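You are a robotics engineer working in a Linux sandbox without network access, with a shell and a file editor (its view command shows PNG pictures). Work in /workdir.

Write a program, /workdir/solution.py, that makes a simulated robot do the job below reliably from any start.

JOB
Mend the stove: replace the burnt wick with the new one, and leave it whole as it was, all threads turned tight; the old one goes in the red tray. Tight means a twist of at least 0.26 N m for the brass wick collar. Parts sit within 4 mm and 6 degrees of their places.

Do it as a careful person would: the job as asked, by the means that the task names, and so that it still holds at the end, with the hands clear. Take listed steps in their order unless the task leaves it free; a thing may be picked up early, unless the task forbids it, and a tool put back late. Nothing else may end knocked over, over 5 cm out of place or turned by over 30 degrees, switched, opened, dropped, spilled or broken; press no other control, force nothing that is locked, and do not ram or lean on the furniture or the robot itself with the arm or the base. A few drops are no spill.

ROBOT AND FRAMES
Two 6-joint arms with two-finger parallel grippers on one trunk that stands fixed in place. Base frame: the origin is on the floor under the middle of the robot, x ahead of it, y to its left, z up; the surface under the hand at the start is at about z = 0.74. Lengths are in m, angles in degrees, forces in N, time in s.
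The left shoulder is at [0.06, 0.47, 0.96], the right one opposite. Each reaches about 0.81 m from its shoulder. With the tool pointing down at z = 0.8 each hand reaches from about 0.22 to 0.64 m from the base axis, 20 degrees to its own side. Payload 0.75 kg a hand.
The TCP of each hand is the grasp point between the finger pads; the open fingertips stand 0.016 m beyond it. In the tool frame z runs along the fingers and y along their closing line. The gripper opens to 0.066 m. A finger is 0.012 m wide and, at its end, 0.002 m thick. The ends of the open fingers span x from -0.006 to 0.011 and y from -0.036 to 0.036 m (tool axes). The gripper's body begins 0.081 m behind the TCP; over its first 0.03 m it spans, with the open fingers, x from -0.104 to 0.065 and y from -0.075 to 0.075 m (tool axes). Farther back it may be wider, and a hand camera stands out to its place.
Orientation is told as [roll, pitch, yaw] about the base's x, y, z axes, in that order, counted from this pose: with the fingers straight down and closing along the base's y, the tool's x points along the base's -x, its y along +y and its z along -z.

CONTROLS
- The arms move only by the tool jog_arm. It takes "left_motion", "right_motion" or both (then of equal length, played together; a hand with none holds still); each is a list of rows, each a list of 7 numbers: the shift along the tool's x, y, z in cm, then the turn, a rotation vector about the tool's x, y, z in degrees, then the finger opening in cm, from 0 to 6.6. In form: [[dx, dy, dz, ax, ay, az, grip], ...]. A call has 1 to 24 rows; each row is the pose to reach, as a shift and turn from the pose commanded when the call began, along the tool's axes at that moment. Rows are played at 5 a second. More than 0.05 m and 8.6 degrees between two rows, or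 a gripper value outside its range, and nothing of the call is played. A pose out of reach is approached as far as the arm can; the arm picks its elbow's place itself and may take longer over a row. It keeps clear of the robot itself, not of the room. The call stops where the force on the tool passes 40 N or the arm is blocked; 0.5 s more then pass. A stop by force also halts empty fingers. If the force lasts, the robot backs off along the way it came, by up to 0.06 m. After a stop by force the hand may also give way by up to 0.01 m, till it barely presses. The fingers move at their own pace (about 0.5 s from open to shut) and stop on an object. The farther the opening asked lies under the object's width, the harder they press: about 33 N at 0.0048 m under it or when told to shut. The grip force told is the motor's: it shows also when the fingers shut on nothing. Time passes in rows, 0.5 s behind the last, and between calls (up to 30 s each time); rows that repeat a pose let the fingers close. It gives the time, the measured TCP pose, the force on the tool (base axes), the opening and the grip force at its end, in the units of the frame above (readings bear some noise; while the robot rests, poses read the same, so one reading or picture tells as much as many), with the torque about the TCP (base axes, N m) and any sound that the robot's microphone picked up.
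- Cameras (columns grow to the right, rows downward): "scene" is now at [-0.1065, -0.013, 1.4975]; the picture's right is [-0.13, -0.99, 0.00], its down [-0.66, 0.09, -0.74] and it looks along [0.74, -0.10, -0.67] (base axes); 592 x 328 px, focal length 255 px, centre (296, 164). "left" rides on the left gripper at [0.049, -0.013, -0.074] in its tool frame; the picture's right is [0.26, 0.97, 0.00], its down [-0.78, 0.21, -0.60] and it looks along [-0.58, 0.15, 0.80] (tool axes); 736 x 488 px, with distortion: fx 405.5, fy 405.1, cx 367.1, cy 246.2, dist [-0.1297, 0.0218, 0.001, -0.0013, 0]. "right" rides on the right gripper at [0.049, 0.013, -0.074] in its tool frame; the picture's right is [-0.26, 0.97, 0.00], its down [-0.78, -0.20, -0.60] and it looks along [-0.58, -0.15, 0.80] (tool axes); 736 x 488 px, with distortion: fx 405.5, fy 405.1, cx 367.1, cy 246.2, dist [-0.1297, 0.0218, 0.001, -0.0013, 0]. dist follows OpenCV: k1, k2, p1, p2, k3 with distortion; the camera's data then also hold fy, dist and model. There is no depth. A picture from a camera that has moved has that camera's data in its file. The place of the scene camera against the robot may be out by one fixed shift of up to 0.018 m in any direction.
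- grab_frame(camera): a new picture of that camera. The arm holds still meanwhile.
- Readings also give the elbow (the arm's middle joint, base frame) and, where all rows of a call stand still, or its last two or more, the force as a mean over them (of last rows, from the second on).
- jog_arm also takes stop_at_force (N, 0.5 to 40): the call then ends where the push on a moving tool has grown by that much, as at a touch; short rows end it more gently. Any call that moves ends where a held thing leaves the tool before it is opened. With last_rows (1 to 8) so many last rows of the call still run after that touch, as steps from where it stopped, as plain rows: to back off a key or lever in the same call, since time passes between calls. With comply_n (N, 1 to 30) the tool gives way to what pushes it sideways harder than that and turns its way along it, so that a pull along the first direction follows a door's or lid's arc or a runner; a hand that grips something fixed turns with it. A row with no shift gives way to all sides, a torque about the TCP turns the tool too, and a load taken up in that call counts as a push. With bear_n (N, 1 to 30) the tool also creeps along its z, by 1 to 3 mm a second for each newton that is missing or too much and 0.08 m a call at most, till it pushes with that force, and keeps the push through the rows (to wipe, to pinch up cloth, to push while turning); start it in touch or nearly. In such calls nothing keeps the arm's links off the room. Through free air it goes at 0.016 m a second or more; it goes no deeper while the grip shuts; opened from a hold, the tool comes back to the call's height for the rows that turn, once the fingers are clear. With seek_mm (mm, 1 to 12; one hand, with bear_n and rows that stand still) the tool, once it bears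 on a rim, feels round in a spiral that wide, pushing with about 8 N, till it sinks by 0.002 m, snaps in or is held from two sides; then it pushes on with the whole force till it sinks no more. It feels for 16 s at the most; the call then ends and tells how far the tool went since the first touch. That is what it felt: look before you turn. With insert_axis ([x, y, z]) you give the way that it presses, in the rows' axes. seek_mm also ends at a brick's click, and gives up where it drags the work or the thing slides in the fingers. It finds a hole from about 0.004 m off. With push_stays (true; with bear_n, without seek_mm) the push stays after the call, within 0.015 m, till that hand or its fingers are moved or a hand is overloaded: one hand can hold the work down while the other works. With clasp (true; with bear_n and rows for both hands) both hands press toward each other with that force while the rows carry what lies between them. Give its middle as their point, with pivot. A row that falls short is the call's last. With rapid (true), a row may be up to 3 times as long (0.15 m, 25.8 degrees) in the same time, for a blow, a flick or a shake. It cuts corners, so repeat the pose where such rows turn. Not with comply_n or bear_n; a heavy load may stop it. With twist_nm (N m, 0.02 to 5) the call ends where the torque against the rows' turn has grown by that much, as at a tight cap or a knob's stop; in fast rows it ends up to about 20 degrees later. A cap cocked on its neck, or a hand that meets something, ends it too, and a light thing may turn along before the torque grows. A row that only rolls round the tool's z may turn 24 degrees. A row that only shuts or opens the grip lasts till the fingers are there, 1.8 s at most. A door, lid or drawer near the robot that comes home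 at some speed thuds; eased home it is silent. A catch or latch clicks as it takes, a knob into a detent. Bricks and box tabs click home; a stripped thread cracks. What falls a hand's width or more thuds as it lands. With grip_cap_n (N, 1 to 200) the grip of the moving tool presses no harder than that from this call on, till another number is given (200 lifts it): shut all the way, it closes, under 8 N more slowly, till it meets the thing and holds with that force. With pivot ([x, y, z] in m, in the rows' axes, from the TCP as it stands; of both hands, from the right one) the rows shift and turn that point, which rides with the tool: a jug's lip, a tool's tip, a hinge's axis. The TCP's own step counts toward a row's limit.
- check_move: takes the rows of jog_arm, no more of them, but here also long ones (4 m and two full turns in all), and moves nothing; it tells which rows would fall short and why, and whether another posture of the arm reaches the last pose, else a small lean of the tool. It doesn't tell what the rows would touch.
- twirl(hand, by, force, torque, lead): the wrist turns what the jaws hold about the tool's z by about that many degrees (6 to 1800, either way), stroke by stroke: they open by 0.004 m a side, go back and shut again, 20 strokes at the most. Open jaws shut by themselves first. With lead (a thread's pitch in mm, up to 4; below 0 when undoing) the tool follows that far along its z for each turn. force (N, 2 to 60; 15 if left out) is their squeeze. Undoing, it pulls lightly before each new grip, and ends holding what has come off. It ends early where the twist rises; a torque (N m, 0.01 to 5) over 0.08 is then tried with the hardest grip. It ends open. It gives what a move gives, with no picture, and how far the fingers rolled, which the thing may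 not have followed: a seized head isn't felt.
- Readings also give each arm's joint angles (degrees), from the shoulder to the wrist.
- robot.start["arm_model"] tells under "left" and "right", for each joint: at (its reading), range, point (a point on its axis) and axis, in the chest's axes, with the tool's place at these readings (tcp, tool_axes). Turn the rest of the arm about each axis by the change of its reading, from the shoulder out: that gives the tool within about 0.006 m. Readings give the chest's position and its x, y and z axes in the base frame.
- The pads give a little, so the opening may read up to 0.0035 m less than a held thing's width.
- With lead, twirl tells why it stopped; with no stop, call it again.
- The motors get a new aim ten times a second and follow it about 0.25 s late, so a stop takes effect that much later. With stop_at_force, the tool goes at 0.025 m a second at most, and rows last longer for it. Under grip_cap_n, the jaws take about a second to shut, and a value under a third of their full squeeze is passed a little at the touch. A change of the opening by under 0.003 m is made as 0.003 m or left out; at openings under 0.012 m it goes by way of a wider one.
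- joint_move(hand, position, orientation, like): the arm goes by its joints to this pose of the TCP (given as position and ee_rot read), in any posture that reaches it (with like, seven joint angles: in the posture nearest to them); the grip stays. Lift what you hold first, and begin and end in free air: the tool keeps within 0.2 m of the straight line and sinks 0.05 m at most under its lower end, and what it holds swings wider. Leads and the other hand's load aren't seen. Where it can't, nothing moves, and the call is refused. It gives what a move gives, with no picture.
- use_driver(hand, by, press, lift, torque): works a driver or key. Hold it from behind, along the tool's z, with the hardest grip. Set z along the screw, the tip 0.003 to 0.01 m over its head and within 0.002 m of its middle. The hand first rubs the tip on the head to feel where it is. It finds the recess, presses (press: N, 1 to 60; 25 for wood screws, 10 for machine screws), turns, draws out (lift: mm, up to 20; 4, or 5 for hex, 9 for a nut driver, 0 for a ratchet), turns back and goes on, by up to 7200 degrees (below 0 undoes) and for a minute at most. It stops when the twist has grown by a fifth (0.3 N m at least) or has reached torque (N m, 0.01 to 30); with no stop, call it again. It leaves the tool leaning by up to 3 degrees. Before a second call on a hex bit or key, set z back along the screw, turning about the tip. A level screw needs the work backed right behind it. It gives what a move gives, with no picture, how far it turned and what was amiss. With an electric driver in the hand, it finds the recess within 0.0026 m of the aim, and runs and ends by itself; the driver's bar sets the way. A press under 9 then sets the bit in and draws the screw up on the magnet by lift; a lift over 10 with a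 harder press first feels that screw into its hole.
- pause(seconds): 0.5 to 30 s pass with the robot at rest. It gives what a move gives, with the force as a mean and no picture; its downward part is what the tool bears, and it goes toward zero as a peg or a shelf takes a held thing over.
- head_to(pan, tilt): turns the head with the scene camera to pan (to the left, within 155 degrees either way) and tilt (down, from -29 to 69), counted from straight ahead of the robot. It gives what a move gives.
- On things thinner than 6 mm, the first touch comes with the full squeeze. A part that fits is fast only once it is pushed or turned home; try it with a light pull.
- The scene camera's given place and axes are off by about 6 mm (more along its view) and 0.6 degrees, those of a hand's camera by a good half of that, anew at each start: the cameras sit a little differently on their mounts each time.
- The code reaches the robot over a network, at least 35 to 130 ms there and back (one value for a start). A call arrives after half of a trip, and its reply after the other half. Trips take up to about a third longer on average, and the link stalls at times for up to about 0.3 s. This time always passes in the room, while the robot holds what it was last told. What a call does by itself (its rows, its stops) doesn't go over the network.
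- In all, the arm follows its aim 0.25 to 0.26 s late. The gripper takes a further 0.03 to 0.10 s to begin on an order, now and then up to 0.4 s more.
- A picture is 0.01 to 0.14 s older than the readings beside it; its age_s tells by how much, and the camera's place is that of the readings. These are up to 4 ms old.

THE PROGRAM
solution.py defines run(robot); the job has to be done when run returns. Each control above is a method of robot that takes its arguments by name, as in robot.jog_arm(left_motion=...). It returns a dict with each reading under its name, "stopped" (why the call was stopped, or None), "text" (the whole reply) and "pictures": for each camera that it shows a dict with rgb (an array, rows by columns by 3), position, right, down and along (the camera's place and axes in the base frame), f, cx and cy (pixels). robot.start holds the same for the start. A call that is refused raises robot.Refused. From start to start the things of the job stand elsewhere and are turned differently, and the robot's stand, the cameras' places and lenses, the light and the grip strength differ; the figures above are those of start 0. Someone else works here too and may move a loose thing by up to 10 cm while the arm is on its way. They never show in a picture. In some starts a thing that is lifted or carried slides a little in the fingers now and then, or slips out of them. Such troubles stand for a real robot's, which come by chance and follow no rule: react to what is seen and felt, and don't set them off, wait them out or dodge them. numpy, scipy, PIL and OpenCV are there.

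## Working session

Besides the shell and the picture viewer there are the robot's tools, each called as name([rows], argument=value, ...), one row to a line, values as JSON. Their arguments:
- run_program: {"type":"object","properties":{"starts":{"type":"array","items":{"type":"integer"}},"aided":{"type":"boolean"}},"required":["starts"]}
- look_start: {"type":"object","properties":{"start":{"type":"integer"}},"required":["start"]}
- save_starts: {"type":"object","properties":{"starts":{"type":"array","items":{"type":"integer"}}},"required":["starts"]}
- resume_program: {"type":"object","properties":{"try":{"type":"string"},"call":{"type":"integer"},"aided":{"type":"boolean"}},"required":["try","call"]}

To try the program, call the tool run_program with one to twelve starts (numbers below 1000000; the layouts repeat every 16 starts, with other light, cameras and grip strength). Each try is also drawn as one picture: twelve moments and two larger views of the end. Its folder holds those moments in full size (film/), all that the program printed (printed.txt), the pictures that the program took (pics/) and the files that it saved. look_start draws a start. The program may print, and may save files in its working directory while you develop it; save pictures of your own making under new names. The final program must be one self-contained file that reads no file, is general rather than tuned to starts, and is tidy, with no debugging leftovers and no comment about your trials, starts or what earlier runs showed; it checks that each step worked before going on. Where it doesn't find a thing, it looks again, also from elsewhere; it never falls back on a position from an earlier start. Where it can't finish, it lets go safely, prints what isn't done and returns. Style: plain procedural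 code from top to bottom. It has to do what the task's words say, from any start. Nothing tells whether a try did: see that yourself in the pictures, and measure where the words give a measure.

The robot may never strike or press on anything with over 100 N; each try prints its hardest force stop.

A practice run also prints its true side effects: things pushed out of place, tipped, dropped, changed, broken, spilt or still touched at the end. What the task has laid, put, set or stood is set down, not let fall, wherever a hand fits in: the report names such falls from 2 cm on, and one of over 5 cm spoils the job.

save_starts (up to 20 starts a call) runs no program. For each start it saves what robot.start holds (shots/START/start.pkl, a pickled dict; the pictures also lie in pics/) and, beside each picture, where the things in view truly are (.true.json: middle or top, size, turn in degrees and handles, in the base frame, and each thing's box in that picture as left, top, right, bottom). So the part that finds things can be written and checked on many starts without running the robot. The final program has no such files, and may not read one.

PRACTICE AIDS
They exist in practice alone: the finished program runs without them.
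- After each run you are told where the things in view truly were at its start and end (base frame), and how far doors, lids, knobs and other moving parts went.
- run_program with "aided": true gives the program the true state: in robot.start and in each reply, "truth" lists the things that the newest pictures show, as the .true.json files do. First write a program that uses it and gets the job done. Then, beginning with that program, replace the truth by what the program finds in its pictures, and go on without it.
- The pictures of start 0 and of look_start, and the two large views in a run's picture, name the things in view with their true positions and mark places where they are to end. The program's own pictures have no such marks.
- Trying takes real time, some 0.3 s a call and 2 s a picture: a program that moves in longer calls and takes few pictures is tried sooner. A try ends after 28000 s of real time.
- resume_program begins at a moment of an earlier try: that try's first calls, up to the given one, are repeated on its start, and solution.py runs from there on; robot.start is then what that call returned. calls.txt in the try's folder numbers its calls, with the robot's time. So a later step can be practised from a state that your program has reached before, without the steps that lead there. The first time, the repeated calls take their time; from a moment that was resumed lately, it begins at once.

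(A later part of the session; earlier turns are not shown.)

```bash
cd /workdir; cat src/10_head.py src/20_vis.py
```

```text
"""Replaces the wick of a paraffin stove.

The stove and its parts are found by laying the edges of solid models on the camera pictures. The arm
is calibrated on the stove, and every grasp and every fit is aimed by a fresh look of the hand camera.
"""
from itertools import chain, compress, islice, product

import cv2
import numpy as np
from numpy.linalg import inv, norm
from scipy.ndimage import maximum_filter
from scipy.optimize import least_squares
from scipy.spatial import ConvexHull
from scipy.spatial.distance import cdist
from scipy.spatial.transform import Rotation


class Record:
    """A bundle of named values."""

    def __init__(self, **values):
        vars(self).update(values)


class Trouble(Exception):
    """A step that did not work and may be tried again."""


class GiveUp(Exception):
    """Something that keeps the job from being finished."""


world = Record()


# ---------------------------------------------------------------- poses

def pose(position=(0, 0, 0), turn=(0, 0, 0)):
    """4x4 pose from a position and a rotation (matrix, or rotation vector in degrees)."""
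    out = np.eye(4)
    turn = np.asarray(turn, float)
    out[:3, :3] = turn if turn.ndim == 2 else Rotation.from_rotvec(turn, degrees=True).as_matrix()
    out[:3, 3] = position
    return out


def apply(frame, points):
    return np.asarray(points, float) @ frame[:3, :3].T + frame[:3, 3]


def turn_of(frame):
    return Rotation.from_matrix(frame[:3, :3]).as_rotvec(degrees=True)


def unit(vectors):
    return vectors / (norm(vectors, axis=-1, keepdims=True) + 1e-12)


def raised(frame, height):
    return pose((0, 0, height)) @ frame


def backed(frame, distance):
    return frame @ pose((0, 0, -distance))


def spun(frame, degrees):
    return frame @ pose(turn=(0, 0, degrees))


def tilt_of(frame):
    return np.degrees(np.arccos(np.clip(frame[2, 2], -1, 1)))


def bearing(vector):
    return np.degrees(np.arctan2(vector[1], vector[0]))


def toward(degrees):
    return np.array([np.cos(np.radians(degrees)), np.sin(np.radians(degrees)), 0])


def turn_about(axis, start, end):
    """Degrees about axis from a direction at right angles to it toward another."""
    return np.degrees(np.arctan2(np.cross(start, end) @ axis, start @ end))


def square(count):
    """The points of a square grid, from -count to count."""
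    line = np.arange(-count, count + 1.0)
    return np.stack([*np.meshgrid(line, line), np.zeros((len(line),) * 2)], -1)


def gap_between(frame, goal):
    """Shift (m) and turn (degrees) that take frame to goal, in the base's axes."""
    return goal[:3, 3] - frame[:3, 3], turn_of(goal @ inv(frame))


# ---------------------------------------------------------------- solids

COLOURS = dict(table=(135, 135, 135), green=(78, 145, 112), cream=(200, 190, 160), black=(26, 26, 28),
               brass=(165, 120, 40), steel=(125, 125, 128), iron=(95, 88, 85), white=(250, 245, 235),
               red=(150, 25, 20), brown=(85, 50, 30), beige=(135, 128, 108), slate=(60, 58, 64), pit=(20, 18, 15),
               unknown=(np.nan,) * 3)


def turned(*profile, at=np.eye(4)):
    """Solid of revolution from (radius mm, height mm, colour of the face up to the next point)."""
    points = np.array([p[:2] for p in profile], float) / 1000
    step, level = np.diff(points, axis=0), (points[:, 1].min() + points[:, 1].max()) / 2
    return dict(at=at, points=points, normals=unit(np.c_[step[:, 1], -step[:, 0]]),
                middle=(0, 0, level), size=norm(points - (0, level), axis=1).max(),
                colours=np.array([COLOURS[p[2]] for p in profile[:-1]], float))


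def hull(corners, colour, at=np.eye(4)):
    """Convex solid from its corners in mm."""
    shape = ConvexHull(np.array(corners, float) / 1000)
    edges = sorted(tuple(np.intersect1d(shape.simplices[a], shape.simplices[b]))
                   for a in range(len(shape.simplices)) for b in shape.neighbors[a]
                   if a < b and shape.equations[a, :3] @ shape.equations[b, :3] < 0.99)
    middle = shape.points.mean(0)
    return dict(at=at, planes=np.unique(shape.equations.round(7), axis=0), edges=shape.points[np.array(edges)],
                middle=middle, size=norm(shape.points - middle, axis=1).max(), colour=np.array(COLOURS[colour], float))


def box(xs, ys, zs, colour, at=np.eye(4)):
    return hull([(x, y, z) for x in xs for y in ys for z in zs], colour, at)


def panel(radius, outline, colour):
    """A patch on the -x side of an upright cylinder, from the (degrees, height) of one half's corners."""
    return hull([r * toward(180 + side * angle) + (0, 0, z)
                 for angle, z in outline for side in (1, -1) for r in (radius, radius - 3)], colour)


def moved(frame, solids):
    return [dict(solid, at=frame @ solid['at']) for solid in solids]


def hit_turned(solid, eye, rays):
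    """Depth, normal and colour where rays meet a solid of revolution, in its own frame."""
    (r0, z0), (r1, z1) = solid['points'][:-1].T, solid['points'][1:].T
    dx, dy, dz = rays.T[:, :, None]
    flat = np.abs(z1 - z0) < 1e-6
    slope = (r1 - r0) / np.where(flat, 1, z1 - z0)
    reach = r0 + slope * (eye[2] - z0)
    a = dx * dx + dy * dy - (slope * dz) ** 2
    b = eye[0] * dx + eye[1] * dy - reach * slope * dz
    c = eye[0] ** 2 + eye[1] ** 2 - reach ** 2
    with np.errstate(invalid='ignore', divide='ignore'):
        root = np.sqrt(b * b - a * c)
        depths = np.full(a.shape, np.inf)
        for t in ((-b - root) / a, (-b + root) / a):
            z = eye[2] + t * dz
            depths = np.where(~flat & (t > 0) & (t < depths) & ((z - z0) * (z - z1) <= 0), t, depths)
        t = (z0 - eye[2]) / dz
        r = np.hypot(eye[0] + t * dx, eye[1] + t * dy)
        depths = np.where(flat & (t > 0) & ((r - r0) * (r - r1) <= 0), t, depths)
    face, depth = depths.argmin(1), depths.min(1)
    outward = unit((eye + np.minimum(depth, 9)[:, None] * rays)[:, :2])
    normals = solid['normals'][face]
    return depth, np.c_[outward * normals[:, :1], normals[:, 1]], solid['colours'][face]


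def hit_hull(solid, eye, rays):
    """Depth, normal and colour where rays meet a convex solid, in its own frame."""
    planes = solid['planes']
    rate = rays @ planes[:, :3].T
    t = -(planes[:, :3] @ eye + planes[:, 3]) / np.where(np.abs(rate) < 1e-9, 1e-9, rate)
    entries = np.where(rate < 0, t, -np.inf)
    enter, leave = entries.max(1), np.where(rate >= 0, t, np.inf).min(1)
    depth = np.where((enter < leave) & (leave > 0), np.maximum(enter, 0), np.inf)
    return depth, planes[entries.argmax(1), :3], np.tile(solid['colour'], (len(rays), 1))


def cast(solids, rays, up):
    """Depth and shaded colour seen along rays; solids, rays and up are in the camera's frame."""
    depth = np.full(len(rays), np.inf)
    colour = np.tile(np.array(COLOURS['table'], float), (len(rays), 1))
    directions = unit(rays)
    for solid in solids:
        axes, middle = solid['at'][:3, :3], apply(solid['at'], solid['middle'])
        near = np.flatnonzero(middle @ middle - (directions @ middle) ** 2 < solid['size'] ** 2)
        if len(near):
            hit = hit_turned if 'points' in solid else hit_hull
            d, normals, c = hit(solid, -solid['at'][:3, 3] @ axes, rays[near] @ axes)
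            nearer = d < depth[near]
            depth[near[nearer]] = d[nearer]
            colour[near[nearer]] = (c * (0.65 + 0.35 * (normals @ (up @ axes)))[:, None])[nearer]
    return depth, colour


def edge_points(solid, spacing):
    """Points and tangents on a solid's creases and outline, about `spacing` radians of view apart."""
    frame = solid['at']
    eye = -frame[:3, 3] @ frame[:3, :3]
    points, tangents, lines = [], [], list(solid.get('edges', []))
    if 'points' in solid:
        for r, z in dict.fromkeys(map(tuple, solid['points'])):
            if r > 0:
                count = int(np.clip(2 * np.pi * r / (spacing * norm(eye - (0, 0, z))), 16, 200))
                angle = np.arange(count) * 2 * np.pi / count
                points.append(np.c_[r * np.cos(angle), r * np.sin(angle), np.full(count, z)])
                tangents.append(np.c_[-np.sin(angle), np.cos(angle), np.zeros(count)])
        for (r0, z0), (r1, z1), (nr, nz) in zip(solid['points'], solid['points'][1:], solid['normals']):
            cosine = (nr * r0 + nz * (z0 - eye[2])) / (nr * norm(eye[:2]) + 1e-12)
            if abs(cosine) < 1:
                for angle in np.arctan2(eye[1], eye[0]) + np.array([-1, 1]) * np.arccos(cosine):
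                    lines.append(np.array([[r * np.cos(angle), r * np.sin(angle), z] for r, z in ((r0, z0), (r1, z1))]))
    for a, b in lines:
        across = norm(np.cross(unit(a - eye), unit(b - eye)))
        count = int(round(across / spacing))
        if count:
            points.append(a + (b - a) * ((np.arange(count) + 0.5) / count)[:, None])
            tangents.append(np.tile(unit(b - a), (count, 1)))
    if not points:
        return np.zeros((0, 3)), np.zeros((0, 3))
    return apply(frame, np.vstack(points)), np.vstack(tangents) @ frame[:3, :3].T


# ---------------------------------------------------------------- pictures

OPPONENT = np.array([[1 / 3, 1 / 3, 1 / 3], [-1.2, 1.2, 0], [0.6, 0.6, -1.2]])


def prepare(picture):
    """Adds the lens data and colour gradients that edge fitting needs."""
    rgb = np.asarray(picture['rgb'], np.float32)
    view = dict(rgb=rgb, focal=np.array([picture['f'], picture.get('fy', picture['f'])]),
                centre=np.array([picture['cx'], picture['cy']]), dist=np.array(picture.get('dist', np.zeros(5)), float))
    light = cv2.GaussianBlur(rgb.mean(2), (0, 0), 8)[..., None] + 0.25 * np.percentile(rgb, 75)
    for name, blur in (('fine', 0.9), ('coarse', 2.2)):
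        smooth = cv2.GaussianBlur(rgb, (0, 0), blur) @ OPPONENT.T.astype(np.float32)
        view[name] = [g * (2.5 * blur + 1) / light for g in np.gradient(smooth, axis=(1, 0))]
    return view


def project(view, points):
    xy = points[..., :2] / np.maximum(points[..., 2:], 1e-3)
    x, y = xy[..., 0], xy[..., 1]
    k1, k2, p1, p2, k3 = view['dist']
    rr = np.minimum(x * x + y * y, 2.5)
    radial = 1 + rr * (k1 + rr * (k2 + rr * k3))
    bent = np.stack([x * radial + 2 * p1 * x * y + p2 * (rr + 2 * x * x),
                     y * radial + 2 * p2 * x * y + p1 * (rr + 2 * y * y)], -1)
    return bent * view['focal'] + view['centre']


def in_picture(view, pixels, margin=3):
    height, width = view['rgb'].shape[:2]
    return ((pixels > margin) & (pixels < np.array([width, height]) - 1 - margin)).all(-1)


def visible_edges(view, solids, others, up, gap=7):
    """The edge points of solids that should show: 3D point, normal in the picture, expected colour step."""
    found = [edge_points(solid, gap / view['focal'][0]) for solid in solids]
    points, tangents = (np.vstack(part) for part in zip(*found))
    pixels = project(view, points)
    keep = in_picture(view, pixels) & (points[:, 2] > 0.02)
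    points, tangents, pixels = points[keep], tangents[keep], pixels[keep]
    normals = unit(project(view, points + 1e-4 * tangents) - pixels) @ [[0, 1], [-1, 0]]
    rays = points / points[:, 2:]
    aside = np.c_[normals * np.minimum(1.2 / view['focal'], 0.0012 / points[:, 2:]), np.zeros(len(points))]
    keep = cast(solids + others, rays, up)[0] > points[:, 2] - 0.0015
    points, normals, rays, aside = points[keep], normals[keep], rays[keep], aside[keep]
    colour = cast(solids + others, np.vstack([rays + aside, rays - aside]), up)[1].reshape(2, -1, 3)
    step = (colour[0] - colour[1]) @ OPPONENT.T / (colour.mean((0, 2)) + 35)[:, None]
    keep = norm(step, axis=1) > 0.2
    return points[keep], normals[keep], unit(step[keep])


def response(view, scale, pixels, normals, steps):
    """How strongly the picture shows the expected colour step across each edge point (rows) at its pixels."""
    x, y = np.ascontiguousarray(np.moveaxis(pixels, -1, 0), np.float32)
    gx, gy = ((cv2.remap(g, x, y, cv2.INTER_LINEAR) * steps[:, None]).sum(-1) for g in view[scale])
    across = gx * normals[:, :1] + gy * normals[:, 1:]
    along = gy * normals[:, :1] - gx * normals[:, 1:]
    return across - 0.7 * np.abs(along)


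def freedoms(frame, shifts, turns):
    """One-sigma displacements (m, degrees) along and about a frame's axes, as twists."""
    axes, origin = frame[:3, :3].T, frame[:3, 3]
    twists = [np.r_[s * axis, 0, 0, 0] for s, axis in zip(np.broadcast_to(shifts, 3), axes) if s]
    twists += [np.radians(s) * np.r_[np.cross(origin, axis), axis]
               for s, axis in zip(np.broadcast_to(turns, 3), axes) if s]
    return np.array(twists).reshape(-1, 6)


def displacement(free, amounts, pivot):
    """The rigid motion that these amounts of the freedoms make, exact at the pivot."""
    twist = amounts @ free
    turn = Rotation.from_rotvec(twist[3:]).as_matrix()
    return pose(pivot + twist[:3] + np.cross(twist[3:], pivot) - turn @ pivot, turn)


def image_motion(view, points, free):
    """Pixels that each point moves per unit of each freedom."""
    shifted = points + 1e-3 * (free[:, None, :3] + np.cross(free[:, None, 3:], points))
    return np.moveaxis(project(view, shifted) - project(view, points), 0, -1) * 1e3


def refine(view, solids, others, up, free, pivot, amounts, reaches):
    """Pulls the model's edges onto the picture's; gives the amounts, and how well each edge point matches."""
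    for reach in reaches:
        motion = displacement(free, amounts, pivot)
        points, normals, steps = visible_edges(view, moved(motion, solids), others, up)
        if len(points) < 8:
            return amounts, np.zeros(1)
        offsets = np.linspace(-reach, reach, 2 * int(max(2 * reach, 6)) + 1)
        pixels = project(view, points)
        profile = response(view, 'coarse' if reach > 7 else 'fine',
                           pixels[:, None] + offsets[:, None] * normals[:, None], normals, steps)
        peaks = np.where((profile[:, 1:-1] >= profile[:, :-2]) & (profile[:, 1:-1] > profile[:, 2:]), profile[:, 1:-1], 0)
        best = (np.sqrt(np.maximum(peaks, 0)) * np.exp(-0.5 * (offsets[1:-1] / reach) ** 2)).argmax(1)
        rows = np.arange(len(points))
        before, at, after = (profile[rows, best + k] for k in range(3))
        between = np.clip(0.5 * (before - after) / np.minimum(before - 2 * at + after, -1e-6), -1, 1)
        miss = offsets[best + 1] + between * (offsets[1] - offsets[0])
        strength = np.clip((peaks[rows, best] - 0.03) / 0.15, 0, 1)
        slopes = np.einsum('nak,na->nk', image_motion(view, points, free), normals)
        change, width = np.zeros(len(free)), max(0.6, reach / 4)
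        for _ in range(6):
            weights = strength / (1 + ((miss - slopes @ change) / width) ** 2) ** 2 / (2 * width) ** 2
            change = np.linalg.solve(slopes.T @ (weights[:, None] * slopes) + np.eye(len(free)),
                                     slopes.T @ (weights * miss) - amounts)
        amounts = amounts + change
    return amounts, strength * np.exp(-0.5 * (miss - slopes @ change) ** 2)


def evidence(matches):
    """How much these matches of edge points speak for a pose, beyond what any clutter would give."""
    return np.sum(matches - 0.33)


def fit(view, solids, others, up, free, pivot, tries=3):
    """The displacement within the freedoms that lays the solids on the picture (all in the camera's frame)."""
    points, normals, steps = visible_edges(view, solids, others, up)
    count = len(points)
    if count < 8:
        return dict(motion=np.eye(4), share=0.0, count=0, evidence=0.0)
    pick = np.linspace(0, count - 1, min(count, 250)).astype(int)
    points, normals, steps = points[pick], normals[pick], steps[pick]
    slopes = image_motion(view, points, free)
    drift = slopes.mean(0)
    scatter = drift @ drift.T + np.eye(2)
    span = np.clip(3 * np.sqrt(np.diag(scatter)), 3, 110)
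    grid = np.stack(np.meshgrid(*(np.arange(-(s // 3), s // 3 + 1) * 3 for s in span)), -1)
    shifts = grid.reshape(-1, 2)
    guesses = shifts @ inv(scatter) @ drift
    pixels = project(view, points)[:, None] + np.einsum('nak,gk->nga', slopes, guesses)
    scores = np.tanh(response(view, 'coarse', pixels, normals, steps) / 0.2).mean(0)
    scores = (scores - 0.004 * (guesses ** 2).sum(1)).reshape(grid.shape[:2])
    tops = np.flatnonzero(scores == maximum_filter(scores, 3))
    results = [refine(view, solids, others, up, free, pivot, guesses[k], (10, 7, 4))
               for k in tops[np.argsort(-scores.ravel()[tops])][:tries]]
    amounts = max(results, key=lambda r: evidence(r[1]) / max(count, len(r[1])) - 0.002 * r[0] @ r[0])[0]
    amounts, matches = refine(view, solids, others, up, free, pivot, amounts, (5, 3, 2.5, 2))
    return dict(motion=displacement(free, amounts, pivot), share=matches.mean(), count=matches.sum(),
                evidence=evidence(matches))
```

```bash
cd /workdir; cat src/30_things.py src/40_kin.py
```

```text
# ---------------------------------------------------------------- the things of the job

# Shapes are in mm, with z up from the tank's foot as the stove stands whole.
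TANK = [turned((80, 9, 'green'), (86, 12, 'cream'), (86, 16, 'green'), (85, 17, 'green'), (85, 45, 'green'),
               (81.3, 52, 'green'), (74, 55, 'green'), (63.7, 55, 'green'), (63.7, 63, 'green'), (0, 63)),
        turned((0, 105.3, 'brass'), (10.8, 105.3, 'brass'), (10.8, 109.3, 'brass'), (0, 109.3),
               at=pose((0, 0, 0.0384), (0, -90, 0))),
        turned((0, -7.5, 'brass'), (11.8, -7.5, 'brass'), (11.8, 0, 'brass'), (0, 0),
               at=pose(turn=(0, 0, -55.2)) @ pose((-0.0983, 0, 0.0467), (0, -60, 0)))]
TUBE = [turned((25.4, 63, 'brass'), (25.4, 73.3, 'brass'), (24, 75, 'brass'), (15.3, 75, 'brass'),
               (15.3, 115.3, 'brass'), (12.7, 118, 'brass'), (10, 118, 'brass'), (8.4, 116.5, 'pit'),
               (8.4, 90, 'pit'), (0, 90))]
OLD_WICK = [turned((23.6, 75, 'steel'), (23.6, 80.3, 'steel'), (19.8, 80.3, 'brown'), (19.8, 111.3, 'black'),
                   (19.8, 121, 'black'), (16.3, 121, 'black'), (16.3, 75, 'steel'), (23.6, 75))]
NEW_WICK = [turned((23.6, 75, 'iron'), (23.6, 80.3, 'steel'), (19.9, 80.3, 'white'), (19.9, 121, 'white'),
                   (16.3, 121, 'iron'), (16.3, 75, 'steel'), (23.6, 75))]
COLLAR = [turned((29, 64, 'brass'), (29, 85, 'brass'), (24.2, 85.8, 'brass'), (24.2, 115, 'brass'),
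                 (20.9, 115, 'brown'), (20.9, 82, 'brown'), (26, 82, 'brown'), (26, 64, 'brass'), (29, 64))]
SPREADER = [turned((0, 100.3, 'iron'), (7.4, 100.3, 'iron'), (7.4, 118, 'iron'), (13.4, 118, 'black'),
                   (13.4, 131, 'iron'), (22.5, 131, 'iron'), (22.5, 138, 'iron'), (12, 139.4, 'iron'), (0, 140))]
CONE = [turned((40, 63, 'steel'), (29, 120, 'steel'), (29.1, 145.3, 'steel'), (17.8, 145.3, 'pit'),
               (17.8, 143, 'pit'), (27, 143, 'pit'), (27, 120, 'pit'), (31, 67, 'steel'), (31, 63, 'steel'), (40, 63))]
CHIMNEY = [turned((69.1, 56, 'green'), (69.1, 61.2, 'cream'), (69.1, 141.6, 'green'), (69.1, 146.2, 'cream'),
                  (69.1, 152, 'cream'), (37, 152, 'black'), (37, 163, 'black'), (33.5, 163, 'unknown'),
                  (33.5, 150, 'unknown'), (0, 150, 'unknown'), (33.5, 150, 'beige'), (66, 150, 'cream'),
                  (66, 56, 'cream'), (69.1, 56))] + [
    box((-6.8, 6.8), (side * 66, side * 101.1), (107, 126.7), 'black') for side in (1, -1)] + [
    panel(70.0, [(21, 96), (21, 120), (15, 88), (15, 128), (5, 88), (5, 128)], 'brass'),
    panel(70.5, [(17.3, 98), (17.3, 118), (13, 92), (13, 124), (4.5, 92), (4.5, 124)], 'black')]
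PLATE = [turned((38.4, 152, 'green'), (82, 152, 'green'), (82, 172, 'green'), (76.1, 172, 'unknown'),
                (76.1, 159.4, 'unknown'), (72, 159.4, 'green'), (38.4, 159.4, 'green'), (38.4, 152))]
REST = [turned((75.6, 159, 'black'), (75.6, 165.4, 'slate'), (65, 165.4, 'black'), (65, 159))] + [
    box((19.3, 74.2), (-3.8, 3.8), (165.4, 186.4), 'black', pose(turn=(0, 0, 45 + 90 * k))) for k in range(4)]
TRAY = [hull([(sx * (half - cut), sy * (half - 6 + cut), z) for half, z in ((51, 0), (55, 30)) for cut in (0, 6)
              for sx in (1, -1) for sy in (1, -1)], 'red')]
STAND = np.linspace((0.173, -0.58, 0.885), (0.173, 0.58, 0.885), 100)    # the front edge of the robot's own stand (m)


def new_thing(name, solids, foot, top, radius, period=0, floor=0):
    """A thing with its frame in the middle of its foot; it looks the same after `period` degrees (0: round)."""
    solids = moved(pose((0, 0, -foot / 1000)), solids)
    edges = [edge_points(solid, 0.004)[0] - (0, 0, 2) for solid in moved(pose((0, 0, 2)), solids)]
    return Record(name=name, solids=solids, points=np.vstack([np.zeros((1, 3))] + edges), seat=foot / 1000,
                  height=(top - foot) / 1000, radius=radius / 1000, period=period, floor=floor / 1000,
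                  frame=np.eye(4), known=False, fallen=False, on=None, guide=None)


def new_hold(height, width, opening, out=0, wall=False, leans=(10, 20, 30, 38, 45, 52), tilt=0, margin=0):
    """A way to take a part: at `height` mm and `out` mm from its axis, where it is `width` mm thick.

    The fingers open to `opening` cm; on a `wall` they close along the radius, or on the ends at a `tilt` of 90.
    The hand may lean about their closing line by one of `leans`, and keeps `margin` mm off other things.
    """
    return Record(height=height / 1000, width=width / 1000, opening=opening, out=out / 1000, wall=wall, tilt=tilt,
                  leans=(0, 20, -20, 35, -35, 50, -50) if wall else leans, margin=margin / 1000)


def across(height, width, opening):
    """A last resort for shifting a round part that lies awkwardly: across it, from any side."""
    return new_hold(height, width, opening, leans=(90, 70, 110, 52, 128, 35, 145), margin=-4)


def by_ends(middle, length):
    """The same, by its two ends."""
    return new_hold(middle, length, length / 10 + 1.4, wall=True, tilt=90, margin=-4)


def new_part(thing, guide, entry, top, foot, lying=(), squeeze=200):
    """Adds its holds, and the guide that centres it from `entry` mm above its seat."""
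    vars(thing).update(guide=guide, entry=entry / 1000, top=top, foot=foot, lying=lying, squeeze=squeeze)
    return thing


def describe_things():
    w, steep = world, (0, 10, 20, 30, 38, 45, 52)
    w.tank = new_thing('tank', TANK, 0, 63, 110, period=360)
    w.tube = new_thing('wick tube', TUBE, 63, 118, 26)
    w.tray = new_thing('red tray', TRAY, 0, 30, 74, period=90, floor=4)
    w.old_wick, w.new_wick = (
        new_part(new_thing(name, solids, 75, 121, 24), w.tank, 43, new_hold(113, 38.6, 5.8),
                 new_hold(78, 43.5, 6.4, leans=steep + (70, 90)),
                 [across(78, 43.5, 6.0), across(110, 38.6, 5.4), by_ends(98, 45)], squeeze=20)
        for name, solids in (('burnt wick', OLD_WICK), ('new wick', NEW_WICK)))
    w.collar = new_part(new_thing('wick collar', COLLAR, 64, 115, 29), w.tank, 33,
                        new_hold(106, 46.3, 6.4, leans=steep), new_hold(70, 57, 6.6, leans=steep + (70, 90)),
                        [across(74, 57, 6.6), across(102, 46.3, 6.0), by_ends(89.5, 50)])
    w.spreader = new_part(new_thing('flame spreader', SPREADER, 100.3, 140, 23), w.tank, 18,
                          new_hold(139, 43.7, 6.2), new_hold(101, 13.6, 4.0, leans=steep), [across(135, 43.7, 5.8)])
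    w.cone = new_part(new_thing('burner cone', CONE, 63, 145.3, 40), w.tank, 20,
                      new_hold(140, 56.6, 6.6, leans=(15, 25, 35, 45, 52)),
                      new_hold(58, 8.5, 3.2, out=35.5, wall=True), [across(136, 56.6, 6.6)], squeeze=20)
    w.chimney = new_part(new_thing('chimney', CHIMNEY, 56, 163, 102, period=360), w.tank, 7,
                         new_hold(169, 3.7, 3.0, out=35, wall=True), new_hold(64, 3.1, 3.0, out=67.5, wall=True))
    w.plate = new_part(new_thing('top plate', PLATE, 152, 172, 82), w.chimney, 11,
                       new_hold(177, 5.1, 3.0, out=79, wall=True), new_hold(152.5, 43, 6.2, out=60.2, wall=True))
    w.rest = new_part(new_thing('pan rest', REST, 159, 187, 75, period=90), w.plate, 13,
                      *(new_hold(height, 7.7, 3.0, out=32, leans=steep) for height in (184, 167)))
    w.covers = [w.spreader, w.cone, w.chimney, w.plate, w.rest]
    w.things = [w.tank, w.tube, w.tray, w.old_wick, w.new_wick, w.collar] + w.covers
    for part in [w.tube, w.old_wick, w.collar] + w.covers:
        part.on, part.frame, part.known = part.guide or w.tank, pose((0, 0, part.seat)), True


def root(thing):
    """The thing at the bottom of the pile that a thing belongs to."""
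    return thing if thing.on is None else root(thing.on)


def pile(thing):
    """A thing and all that rests on it."""
    return [thing] + [rider for other in world.things if other.on is thing for rider in pile(other)]


def pile_solids(thing):
    return [solid for other in pile(thing) for solid in moved(inv(thing.frame) @ other.frame, other.solids)]


def shift_pile(thing, frame):
    """Notes a new pose for a thing, taking along what rests on it."""
    motion = frame @ inv(thing.frame)
    for other in pile(thing):
        other.frame = motion @ other.frame


def middle_of(thing):
    return apply(thing.frame, (0, 0, thing.height / 2))


def top_of(thing):
    """The height of the pile on an upright thing."""
    return max(other.frame[2, 3] + other.height for other in pile(thing))


def extent(thing, frame):
    """The upright cylinder round a thing in this pose: x, y, radius and bottom."""
    x, y, z = apply(frame, (0, 0, thing.height / 2))
    along, across = abs(frame[2, 2]), norm(frame[:2, 2])
    return x, y, np.hypot(thing.radius, across * thing.height / 2), z - along * thing.height / 2 - across * thing.radius


def holder(thing):
    return next((arm for arm in world.arms.values() if arm.held is thing), None)


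def obstacles(without=None):
    """Points on the edges of the things that are in no hand; a lost thing is spread over where it may be."""
    clouds = [STAND]
    for thing in world.things:
        if thing is not without and not holder(thing):
            points = apply(thing.frame, thing.points)
            clouds.append(points if root(thing).known else (points[::7, None, None] + 0.045 * square(2)).reshape(-1, 3))
    return np.vstack(clouds)


def overlap(part, frame, around, margin=0.006):
    """How far a part at frame must rise to be above the table and the points that lie within margin of it."""
    x, y, radius, bottom = extent(part, frame)
    return around[norm(around[:, :2] - (x, y), axis=1) < radius + margin, 2].max(initial=world.table) - bottom


def lose(thing, fallen):
    """Notes that a thing is not where it was thought to be."""
    thing.known, thing.fallen, thing.on = False, fallen, None


# ---------------------------------------------------------------- arm model

STRAIGHT_ELBOW = 13.0
ARM_LENGTH = 0.606      # from the shoulder to the wrist


def arm_links(start, hand):
    """The six joints' axes and the tool's pose at one set of joint angles, in the base frame."""
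    model = start['arm_model'][hand]
    chest = pose(start['chest position'], Rotation.from_matrix(np.transpose(start['chest axes'])).as_matrix())
    real = [k for k, axis in enumerate(model['axis']) if norm(axis) > 0.5]
    tcp = pose(model['tcp'], Rotation.from_matrix(np.transpose(model['tool_axes'])).as_matrix())
    return dict(real=real, at=np.array(model['at'])[real], range=np.array(model['range'])[real],
                points=apply(chest, np.array(model['point'])[real]),
                axes=unit(np.array(model['axis'])[real]) @ chest[:3, :3].T, tool=chest @ tcp)


def forward(links, angles):
    """The tool's pose at these joint angles, with each joint's point and axis there."""
    turns = Rotation.from_rotvec(links['axes'] * (angles - links['at'])[:, None], degrees=True).as_matrix()
    frame, points, axes = np.eye(4), [], []
    for point, axis, turn in zip(links['points'], links['axes'], turns):
        points.append(apply(frame, point))
        axes.append(frame[:3, :3] @ axis)
        frame = frame @ pose(point - turn @ point, turn)
    return frame @ links['tool'], np.array(points), np.array(axes)


def inverse(links, goal, angles):
    """Joint angles near the given ones that put the tool at goal; None if there are none."""
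    angles = np.array(angles, float)
    for _ in range(30):
        frame, points, axes = forward(links, angles)
        shift, turn = gap_between(frame, goal)
        if norm(shift) < 2e-5 and norm(turn) < 0.01:
            return angles
        slopes = np.c_[np.cross(axes, frame[:3, 3] - points), 0.2 * axes].T
        step = np.degrees(np.linalg.solve(slopes.T @ slopes + 1e-6 * np.eye(6),
                                          slopes.T @ np.r_[shift, 0.2 * np.radians(turn)]))
        angles += step * min(1, 15 / np.abs(step).max())
        angles[2] = max(angles[2], STRAIGHT_ELBOW)
    return None
```

```bash
cd /workdir; cat src/50_move.py
```

```text
# ---------------------------------------------------------------- moving

DOWN = np.diag([-1.0, 1.0, -1.0])                           # the tool's axes with the fingers straight down
FRICTION = np.array([0.30, 0.65, 0.35, 0.12, 0.15, 0.15])   # degrees by which a moving joint trails its command
SAG = np.array([0, 2.1, 1.7, 1.5, 1.5, 0])                  # degrees that a joint gives per metre of lever
SAG_FORCE = 10.0                                            # the load (N) at the tool that would give as much
OPEN = 6.6
CLEARANCE = 0.02


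def read_pose(reply, hand):
    turn = Rotation.from_euler('xyz', reply[hand + '_ee_rot'], degrees=True).as_matrix()
    return pose(reply[hand + '_position'], turn @ DOWN)


def camera_pose(picture):
    axes = np.transpose([picture['right'], picture['down'], picture['along']])
    return pose(picture['position'], Rotation.from_matrix(axes).as_matrix())


def new_arm(start, hand):
    side = 1 if hand == 'left' else -1
    mount = inv(read_pose(start, hand)) @ camera_pose(start['pictures'][hand])
    mount[:3, 3] = 0.0486, -0.013 * side, -0.0743
    arm = Record(name=hand, side=side, links=arm_links(start, hand), mount=mount, offsets=np.zeros(6),
                 shift=np.zeros(3), calibrated=False, resting=False, opening=OPEN, held=None)
    take_reading(arm, start)
    rebase(arm)
    return arm


def take_reading(arm, reply):
    """Notes the joint angles (refined by the finer pose reading), the finger gap and the torque."""
    angles = np.array(reply[arm.name + '_joint angles'])[arm.links['real']]
    frame, points, axes = forward(arm.links, angles)
    shift, turn = gap_between(frame, read_pose(reply, arm.name))
    slopes = np.c_[np.cross(axes, frame[:3, 3] - points), 0.5 * axes].T
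    arm.angles = angles + np.degrees(np.linalg.solve(slopes.T @ slopes + 0.2 * np.eye(6),
                                                     slopes.T @ np.r_[shift, 0.5 * np.radians(turn)]))
    arm.gap = reply[arm.name + '_finger_gap']
    arm.torque = np.array(reply[arm.name + '_ft_torque'])
    if arm.held:
        arm.held.frame = tool(arm) @ inv(arm.grip)


def call(control, **arguments):
    """Uses a control of the robot and notes the readings of its reply."""
    try:
        reply = getattr(world.robot, control)(**arguments)
    except world.robot.Refused as refusal:
        raise Trouble(f'{control} was refused: {refusal}')
    for arm in world.arms.values():
        take_reading(arm, reply)
    return reply


def sag(arm, angles):
    """Degrees by which each joint's command has to lead it against gravity, less what it is to push down."""
    frame, points, axes = forward(arm.links, angles)
    levers = (np.cross(frame[:3, 3] - points, [0, 0, 1.0]) * axes).sum(1)
    return levers * SAG * (1 - arm.push / SAG_FORCE) + arm.trim


def rebase(arm):
    """After a move that the robot ended by itself, takes the command to be where the arm rests."""
    arm.trim, arm.push = np.zeros(6), 0
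    arm.command = arm.angles + sag(arm, arm.angles)
    arm.aim = arm.angles.copy()


def tool_at(arm, angles):
    return pose(arm.shift) @ forward(arm.links, angles + arm.offsets)[0]


def tool(arm):
    """Where the tool truly is, by the calibrated arm model."""
    return tool_at(arm, arm.angles)


def shoulder(arm):
    return arm.links['points'][1]


def heading_to(arm, place):
    return bearing(place - shoulder(arm))


def hand_pose(position, yaw=0.0, lean=0.0, spin=0.0):
    """Tool pose with the fingers leaning forward by `lean` toward the heading `yaw`, spun about themselves."""
    return pose(position, Rotation.from_euler('ZYZ', [yaw, -lean, spin], degrees=True).as_matrix() @ DOWN)


def angles_for(arm, goal, near, spare=0):
    """The joint readings near these that put the tool at goal with so many degrees to spare, or None."""
    angles = inverse(arm.links, pose(-arm.shift) @ goal, near + arm.offsets)
    if angles is None:
        return None
    angles = angles - arm.offsets
    low, high = arm.links['range'].T
    low = np.maximum(low, (-180, -180, STRAIGHT_ELBOW + 2, -180, 3, -180))
    high = np.minimum(high, (180, 180, 180, 180, 123, 180))
    return angles if np.all((angles > low + 1 + spare) & (angles < high - 1 - spare)) else None


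def posture(arm, goal):
    """Joint readings for goal with the elbow up and the wrist bent forward, or None."""
    wrist = apply(goal, (0, 0, -0.2)) - shoulder(arm)
    if norm(wrist) > ARM_LENGTH + 0.025:
        return None
    bend, drop = np.degrees(np.arccos([min(norm(wrist) / ARM_LENGTH, 0.99), wrist[2] / norm(wrist)]))
    seed = np.array([-arm.side * bearing(wrist), drop - bend - STRAIGHT_ELBOW, STRAIGHT_ELBOW + 2 * bend, 0, 90, 0])
    frame, _, axes = forward(arm.links, seed)
    seed[3] = turn_about(axes[3], frame[:3, 2], goal[:3, 2])
    seed[4] = np.degrees(np.arccos(np.clip(-arm.side * axes[3] @ goal[:3, 2], -1, 1)))
    frame, _, axes = forward(arm.links, seed)
    seed[5] = turn_about(axes[5], frame[:3, 0], goal[:3, 0])
    return angles_for(arm, goal, seed, spare=3)


def reachable(arm, goal, spare=0.002):
    """Whether the tool gets there with so many metres to spare."""
    beyond = pose(spare * toward(heading_to(arm, goal[:3, 3]))) @ goal
    return posture(arm, beyond) is not None and posture(arm, goal) is not None


def row_count(frame, goal, step):
    """How many rows of `step` metres, or of a turn to match, lie between two poses."""
    shift, turn = gap_between(frame, goal)
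    return max(norm(shift) / step, norm(turn) / min(8, 280 * step))


def play(arm, commands, **options):
    """Sends joint commands as rows of jog_arm; gives why the robot stopped them, if it did."""
    queue = [arm.command]
    for angles in commands:
        count = row_count(forward(arm.links, queue[-1])[0], forward(arm.links, angles)[0], 0.045)
        queue.extend(np.linspace(queue[-1], angles, int(count) + 2)[1:])
    arm.resting = False
    for first in range(1, len(queue), 24):
        chunk = queue[first:first + 24]
        origin = inv(forward(arm.links, arm.command)[0])
        steps = [origin @ forward(arm.links, angles)[0] for angles in chunk]
        rows = [np.r_[100 * step[:3, 3], turn_of(step), arm.opening].tolist() for step in steps]
        reply = call('jog_arm', **{arm.name + '_motion': rows}, **options)
        arm.command = chunk[-1]
        stopped = reply['stopped'] or any('out of reach' in key for key in reply)
        if stopped:
            call('pause', seconds=1)
            rebase(arm)
        check_hold(arm)
        if stopped:
            return stopped
    return None


def check_hold(arm):
    """Notices a part that has left the fingers; one that is on its thread may have dragged the tank along."""
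    part = arm.held
    if part and arm.gap < arm.hold.width / 2:
        arm.held = None
        if part.on:
            centre_on_guide(part)
            lose(root(part), fallen=False)
            move(arm, backed(tool(arm), STANDOFF))
        else:
            part.frame = raised(part.frame, min(0, overlap(part, part.frame, obstacles(part))))
            lose(part, fallen=True)
        raise Trouble(f'the {part.name} slipped out of the fingers')


def follow(arm, path, **options):
    """Plays a joint path, leading each joint by its friction, and leaves the command mid-way in the dead band."""
    ways = np.clip(np.diff(np.vstack([arm.angles, path[1:]]), axis=0) / 0.08, -1, 1)
    commands = [angles + sag(arm, angles) + FRICTION * way for angles, way in zip(path[1:], ways)]
    rest = path[-1] + sag(arm, path[-1])
    commands += [rest + FRICTION * np.where(ways[-1] < 0, -1, 1) * k for k in (1, 1, -0.9, -0.9, 0)]
    arm.aim = path[-1]
    return play(arm, commands, **options)


def settle(arm, within, gains=(0.8, 0.5, 0.35, 0.25, 0.25, 0.25)):
    """Corrects the command, ever more gently, till the tool is within so many metres of its aim, or nearly so."""
    for count, gain in enumerate(gains):
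        shift, turn = gap_between(tool(arm), tool_at(arm, arm.aim))
        if norm(shift * (1, 1, 0.6)) + 0.02 * np.radians(norm(turn)) < within + 0.0003 * max(count - 2, 0):
            return
        arm.trim = np.clip(arm.trim + gain * (arm.aim - arm.angles), -4, 4)
        if follow(arm, np.array([arm.aim, arm.aim])):
            return


def move(arm, *goals, step=0.01, **options):
    """Straight moves of the tool through the goals, `step` metres a row; gives why they were stopped."""
    path = [arm.aim]
    for goal in goals:
        here = tool_at(arm, path[-1])
        shift, turn = gap_between(here, goal)
        count = int(row_count(here, goal, step)) + 1
        for k in np.arange(1, count + 1) / count:
            axes = pose(turn=k * turn)[:3, :3] @ here[:3, :3]
            path.append(angles_for(arm, pose(here[:3, 3] + k * shift, axes), path[-1]))
            if path[-1] is None:
                raise Trouble(f'the {arm.name} hand cannot reach {np.round(goal[:3, 3], 3)}')
    return follow(arm, np.array(path), **options)


def press(arm, force):
    """Pushes straight down with about so many newtons, till told otherwise."""
    arm.push = force
    play(arm, [arm.aim + sag(arm, arm.aim)] * 2)


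def roll(arm, degrees, step=22.0, **options):
    """Turns the wrist alone, anticlockwise seen from behind the hand; gives why it was stopped."""
    count = int(abs(degrees) / step) + 1
    for first in range(0, count, 22):
        turns = degrees / count * np.arange(1, min(count - first, 22) + 1)
        rows = [[0, 0, 0, 0, 0, -turn, arm.opening] for turn in np.r_[turns, turns[-1], turns[-1]]]
        stopped = call('jog_arm', **{arm.name + '_motion': rows}, **options)['stopped']
        arm.command, arm.aim = (angles + [0, 0, 0, 0, 0, arm.side * turns[-1]] for angles in (arm.command, arm.aim))
        if stopped:
            rebase(arm)
        check_hold(arm)
        if stopped:
            return stopped
    return None


def set_fingers(arm, opening, force=200):
    arm.opening = opening
    play(arm, [arm.command] * 4, grip_cap_n=force)


def hand_balls(frame, opening):
    """Balls (x, y, z, radius) that take in the fingers, the gripper's body and its camera."""
    half = opening / 200
    balls = np.array([ball for side in (1, -1) for ball in (
        (0.003, side * half, 0.009, 0.008), (0.003, side * (half + 0.008), -0.02, 0.015),
        (0.003, side * (half + 0.014), -0.055, 0.025), (0, side * 0.05, -0.11, 0.033),
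        (0.049, side * 0.013, -0.074, 0.018), (0.044, side * 0.015, -0.09, 0.022),
        (-0.08, side * 0.025, -0.105, 0.026), (0, 0, -0.16, 0.045))])
    return np.c_[apply(frame, balls[:, :3]), balls[:, 3]]


def shortfall(arm, angles, opening, around, margin):
    """How far the arm at these angles must rise to clear the table and the points around it by margin."""
    frame, joints, _ = forward(arm.links, angles + arm.offsets)
    forearm = np.c_[np.linspace(joints[2], joints[4], 5) + arm.shift, [0.04] * 5]
    balls = np.vstack([hand_balls(pose(arm.shift) @ frame, opening), forearm])
    radii = balls[:, 3] + margin
    inside = radii[:, None] ** 2 - cdist(balls[:, :2], around[:, :2], 'sqeuclidean')
    over = np.where(inside > 0, around[:, 2] + np.sqrt(np.abs(inside)), 0).max(1)
    return (np.maximum(over, world.table + radii) - balls[:, 2]).max()


def rise_needed(arm, angles, around):
    """How far the arm at these angles, with what it holds, must rise to pass everything safely."""
    margin = CLEARANCE - 0.002 + 0.012 * world.knocks
    rise = shortfall(arm, angles, max(arm.opening, 100 * arm.gap), around, margin)
    if arm.held:
        rise = max(rise, overlap(arm.held, tool_at(arm, angles) @ inv(arm.grip), around, margin) + margin)
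    return rise


def travel(arm, goal):
    """Swings the arm to goal, clear of all known things; a load is kept as low as they allow."""
    end = None if goal is None else posture(arm, goal)
    if end is None:
        raise Trouble(f'the {arm.name} hand cannot reach its next pose')
    path, around, load = np.linspace(arm.aim, end, 30), obstacles(), arm.held
    for sweep in range(3):
        places = np.array([tool_at(arm, angles)[:3, 3] for angles in path])
        rise = np.array([rise_needed(arm, angles, around) for angles in path])
        sinks = np.r_[False, [bool(load) and sweep == 0] * (len(path) - 2), False]
        needed = places[:, 2] + np.where(sinks, rise + 0.005, np.maximum(rise, 0))
        wanted = (needed - norm(places[:, None, :2] - places[:, :2], axis=2)).max(1)
        wanted = wanted if load else np.maximum(wanted, places[:, 2])
        swing = np.degrees((wanted - places[:, 2]) / norm((places - shoulder(arm))[:, :2], axis=1))
        path = path + np.outer(swing, [0, -1, 0, 0, 1, 0])
        path[:, 4] = np.clip(path[:, 4], 10, max(118, arm.aim[4]))
    path = np.vstack([arm.aim, path, end])
    frames = [tool_at(arm, angles) for angles in path]
    way = np.cumsum([0] + [row_count(a, b, 0.025 if load else 0.036) + 1e-6 for a, b in zip(frames, frames[1:])])
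    pace = np.minimum(1, 0.4 * (1 + np.minimum(np.arange(int(way[-1]) + 3), np.arange(int(way[-1]) + 3)[::-1])))
    marks = np.cumsum(np.r_[0, pace]) / pace.sum() * way[-1]
    if follow(arm, np.transpose([np.interp(marks, way, joint) for joint in path.T])):
        world.knocks += 1
        raise (Trouble if world.knocks < 4 else GiveUp)(f'the {arm.name} arm was stopped on its way')


def go_to_rest(arm):
    """Brings an empty hand to its own side, high up and out of the head camera's view of the table."""
    if not arm.resting:
        arm.opening = OPEN
        travel(arm, hand_pose(shoulder(arm) + (0.30, 0.03 * arm.side, 0.09), 0, 12))
        arm.resting = True


def other_arm(arm):
    return next(other for other in world.arms.values() if other is not arm)


def nearest_arm(thing):
    return min(world.arms.values(), key=lambda arm: norm(middle_of(thing) - shoulder(arm)))
```

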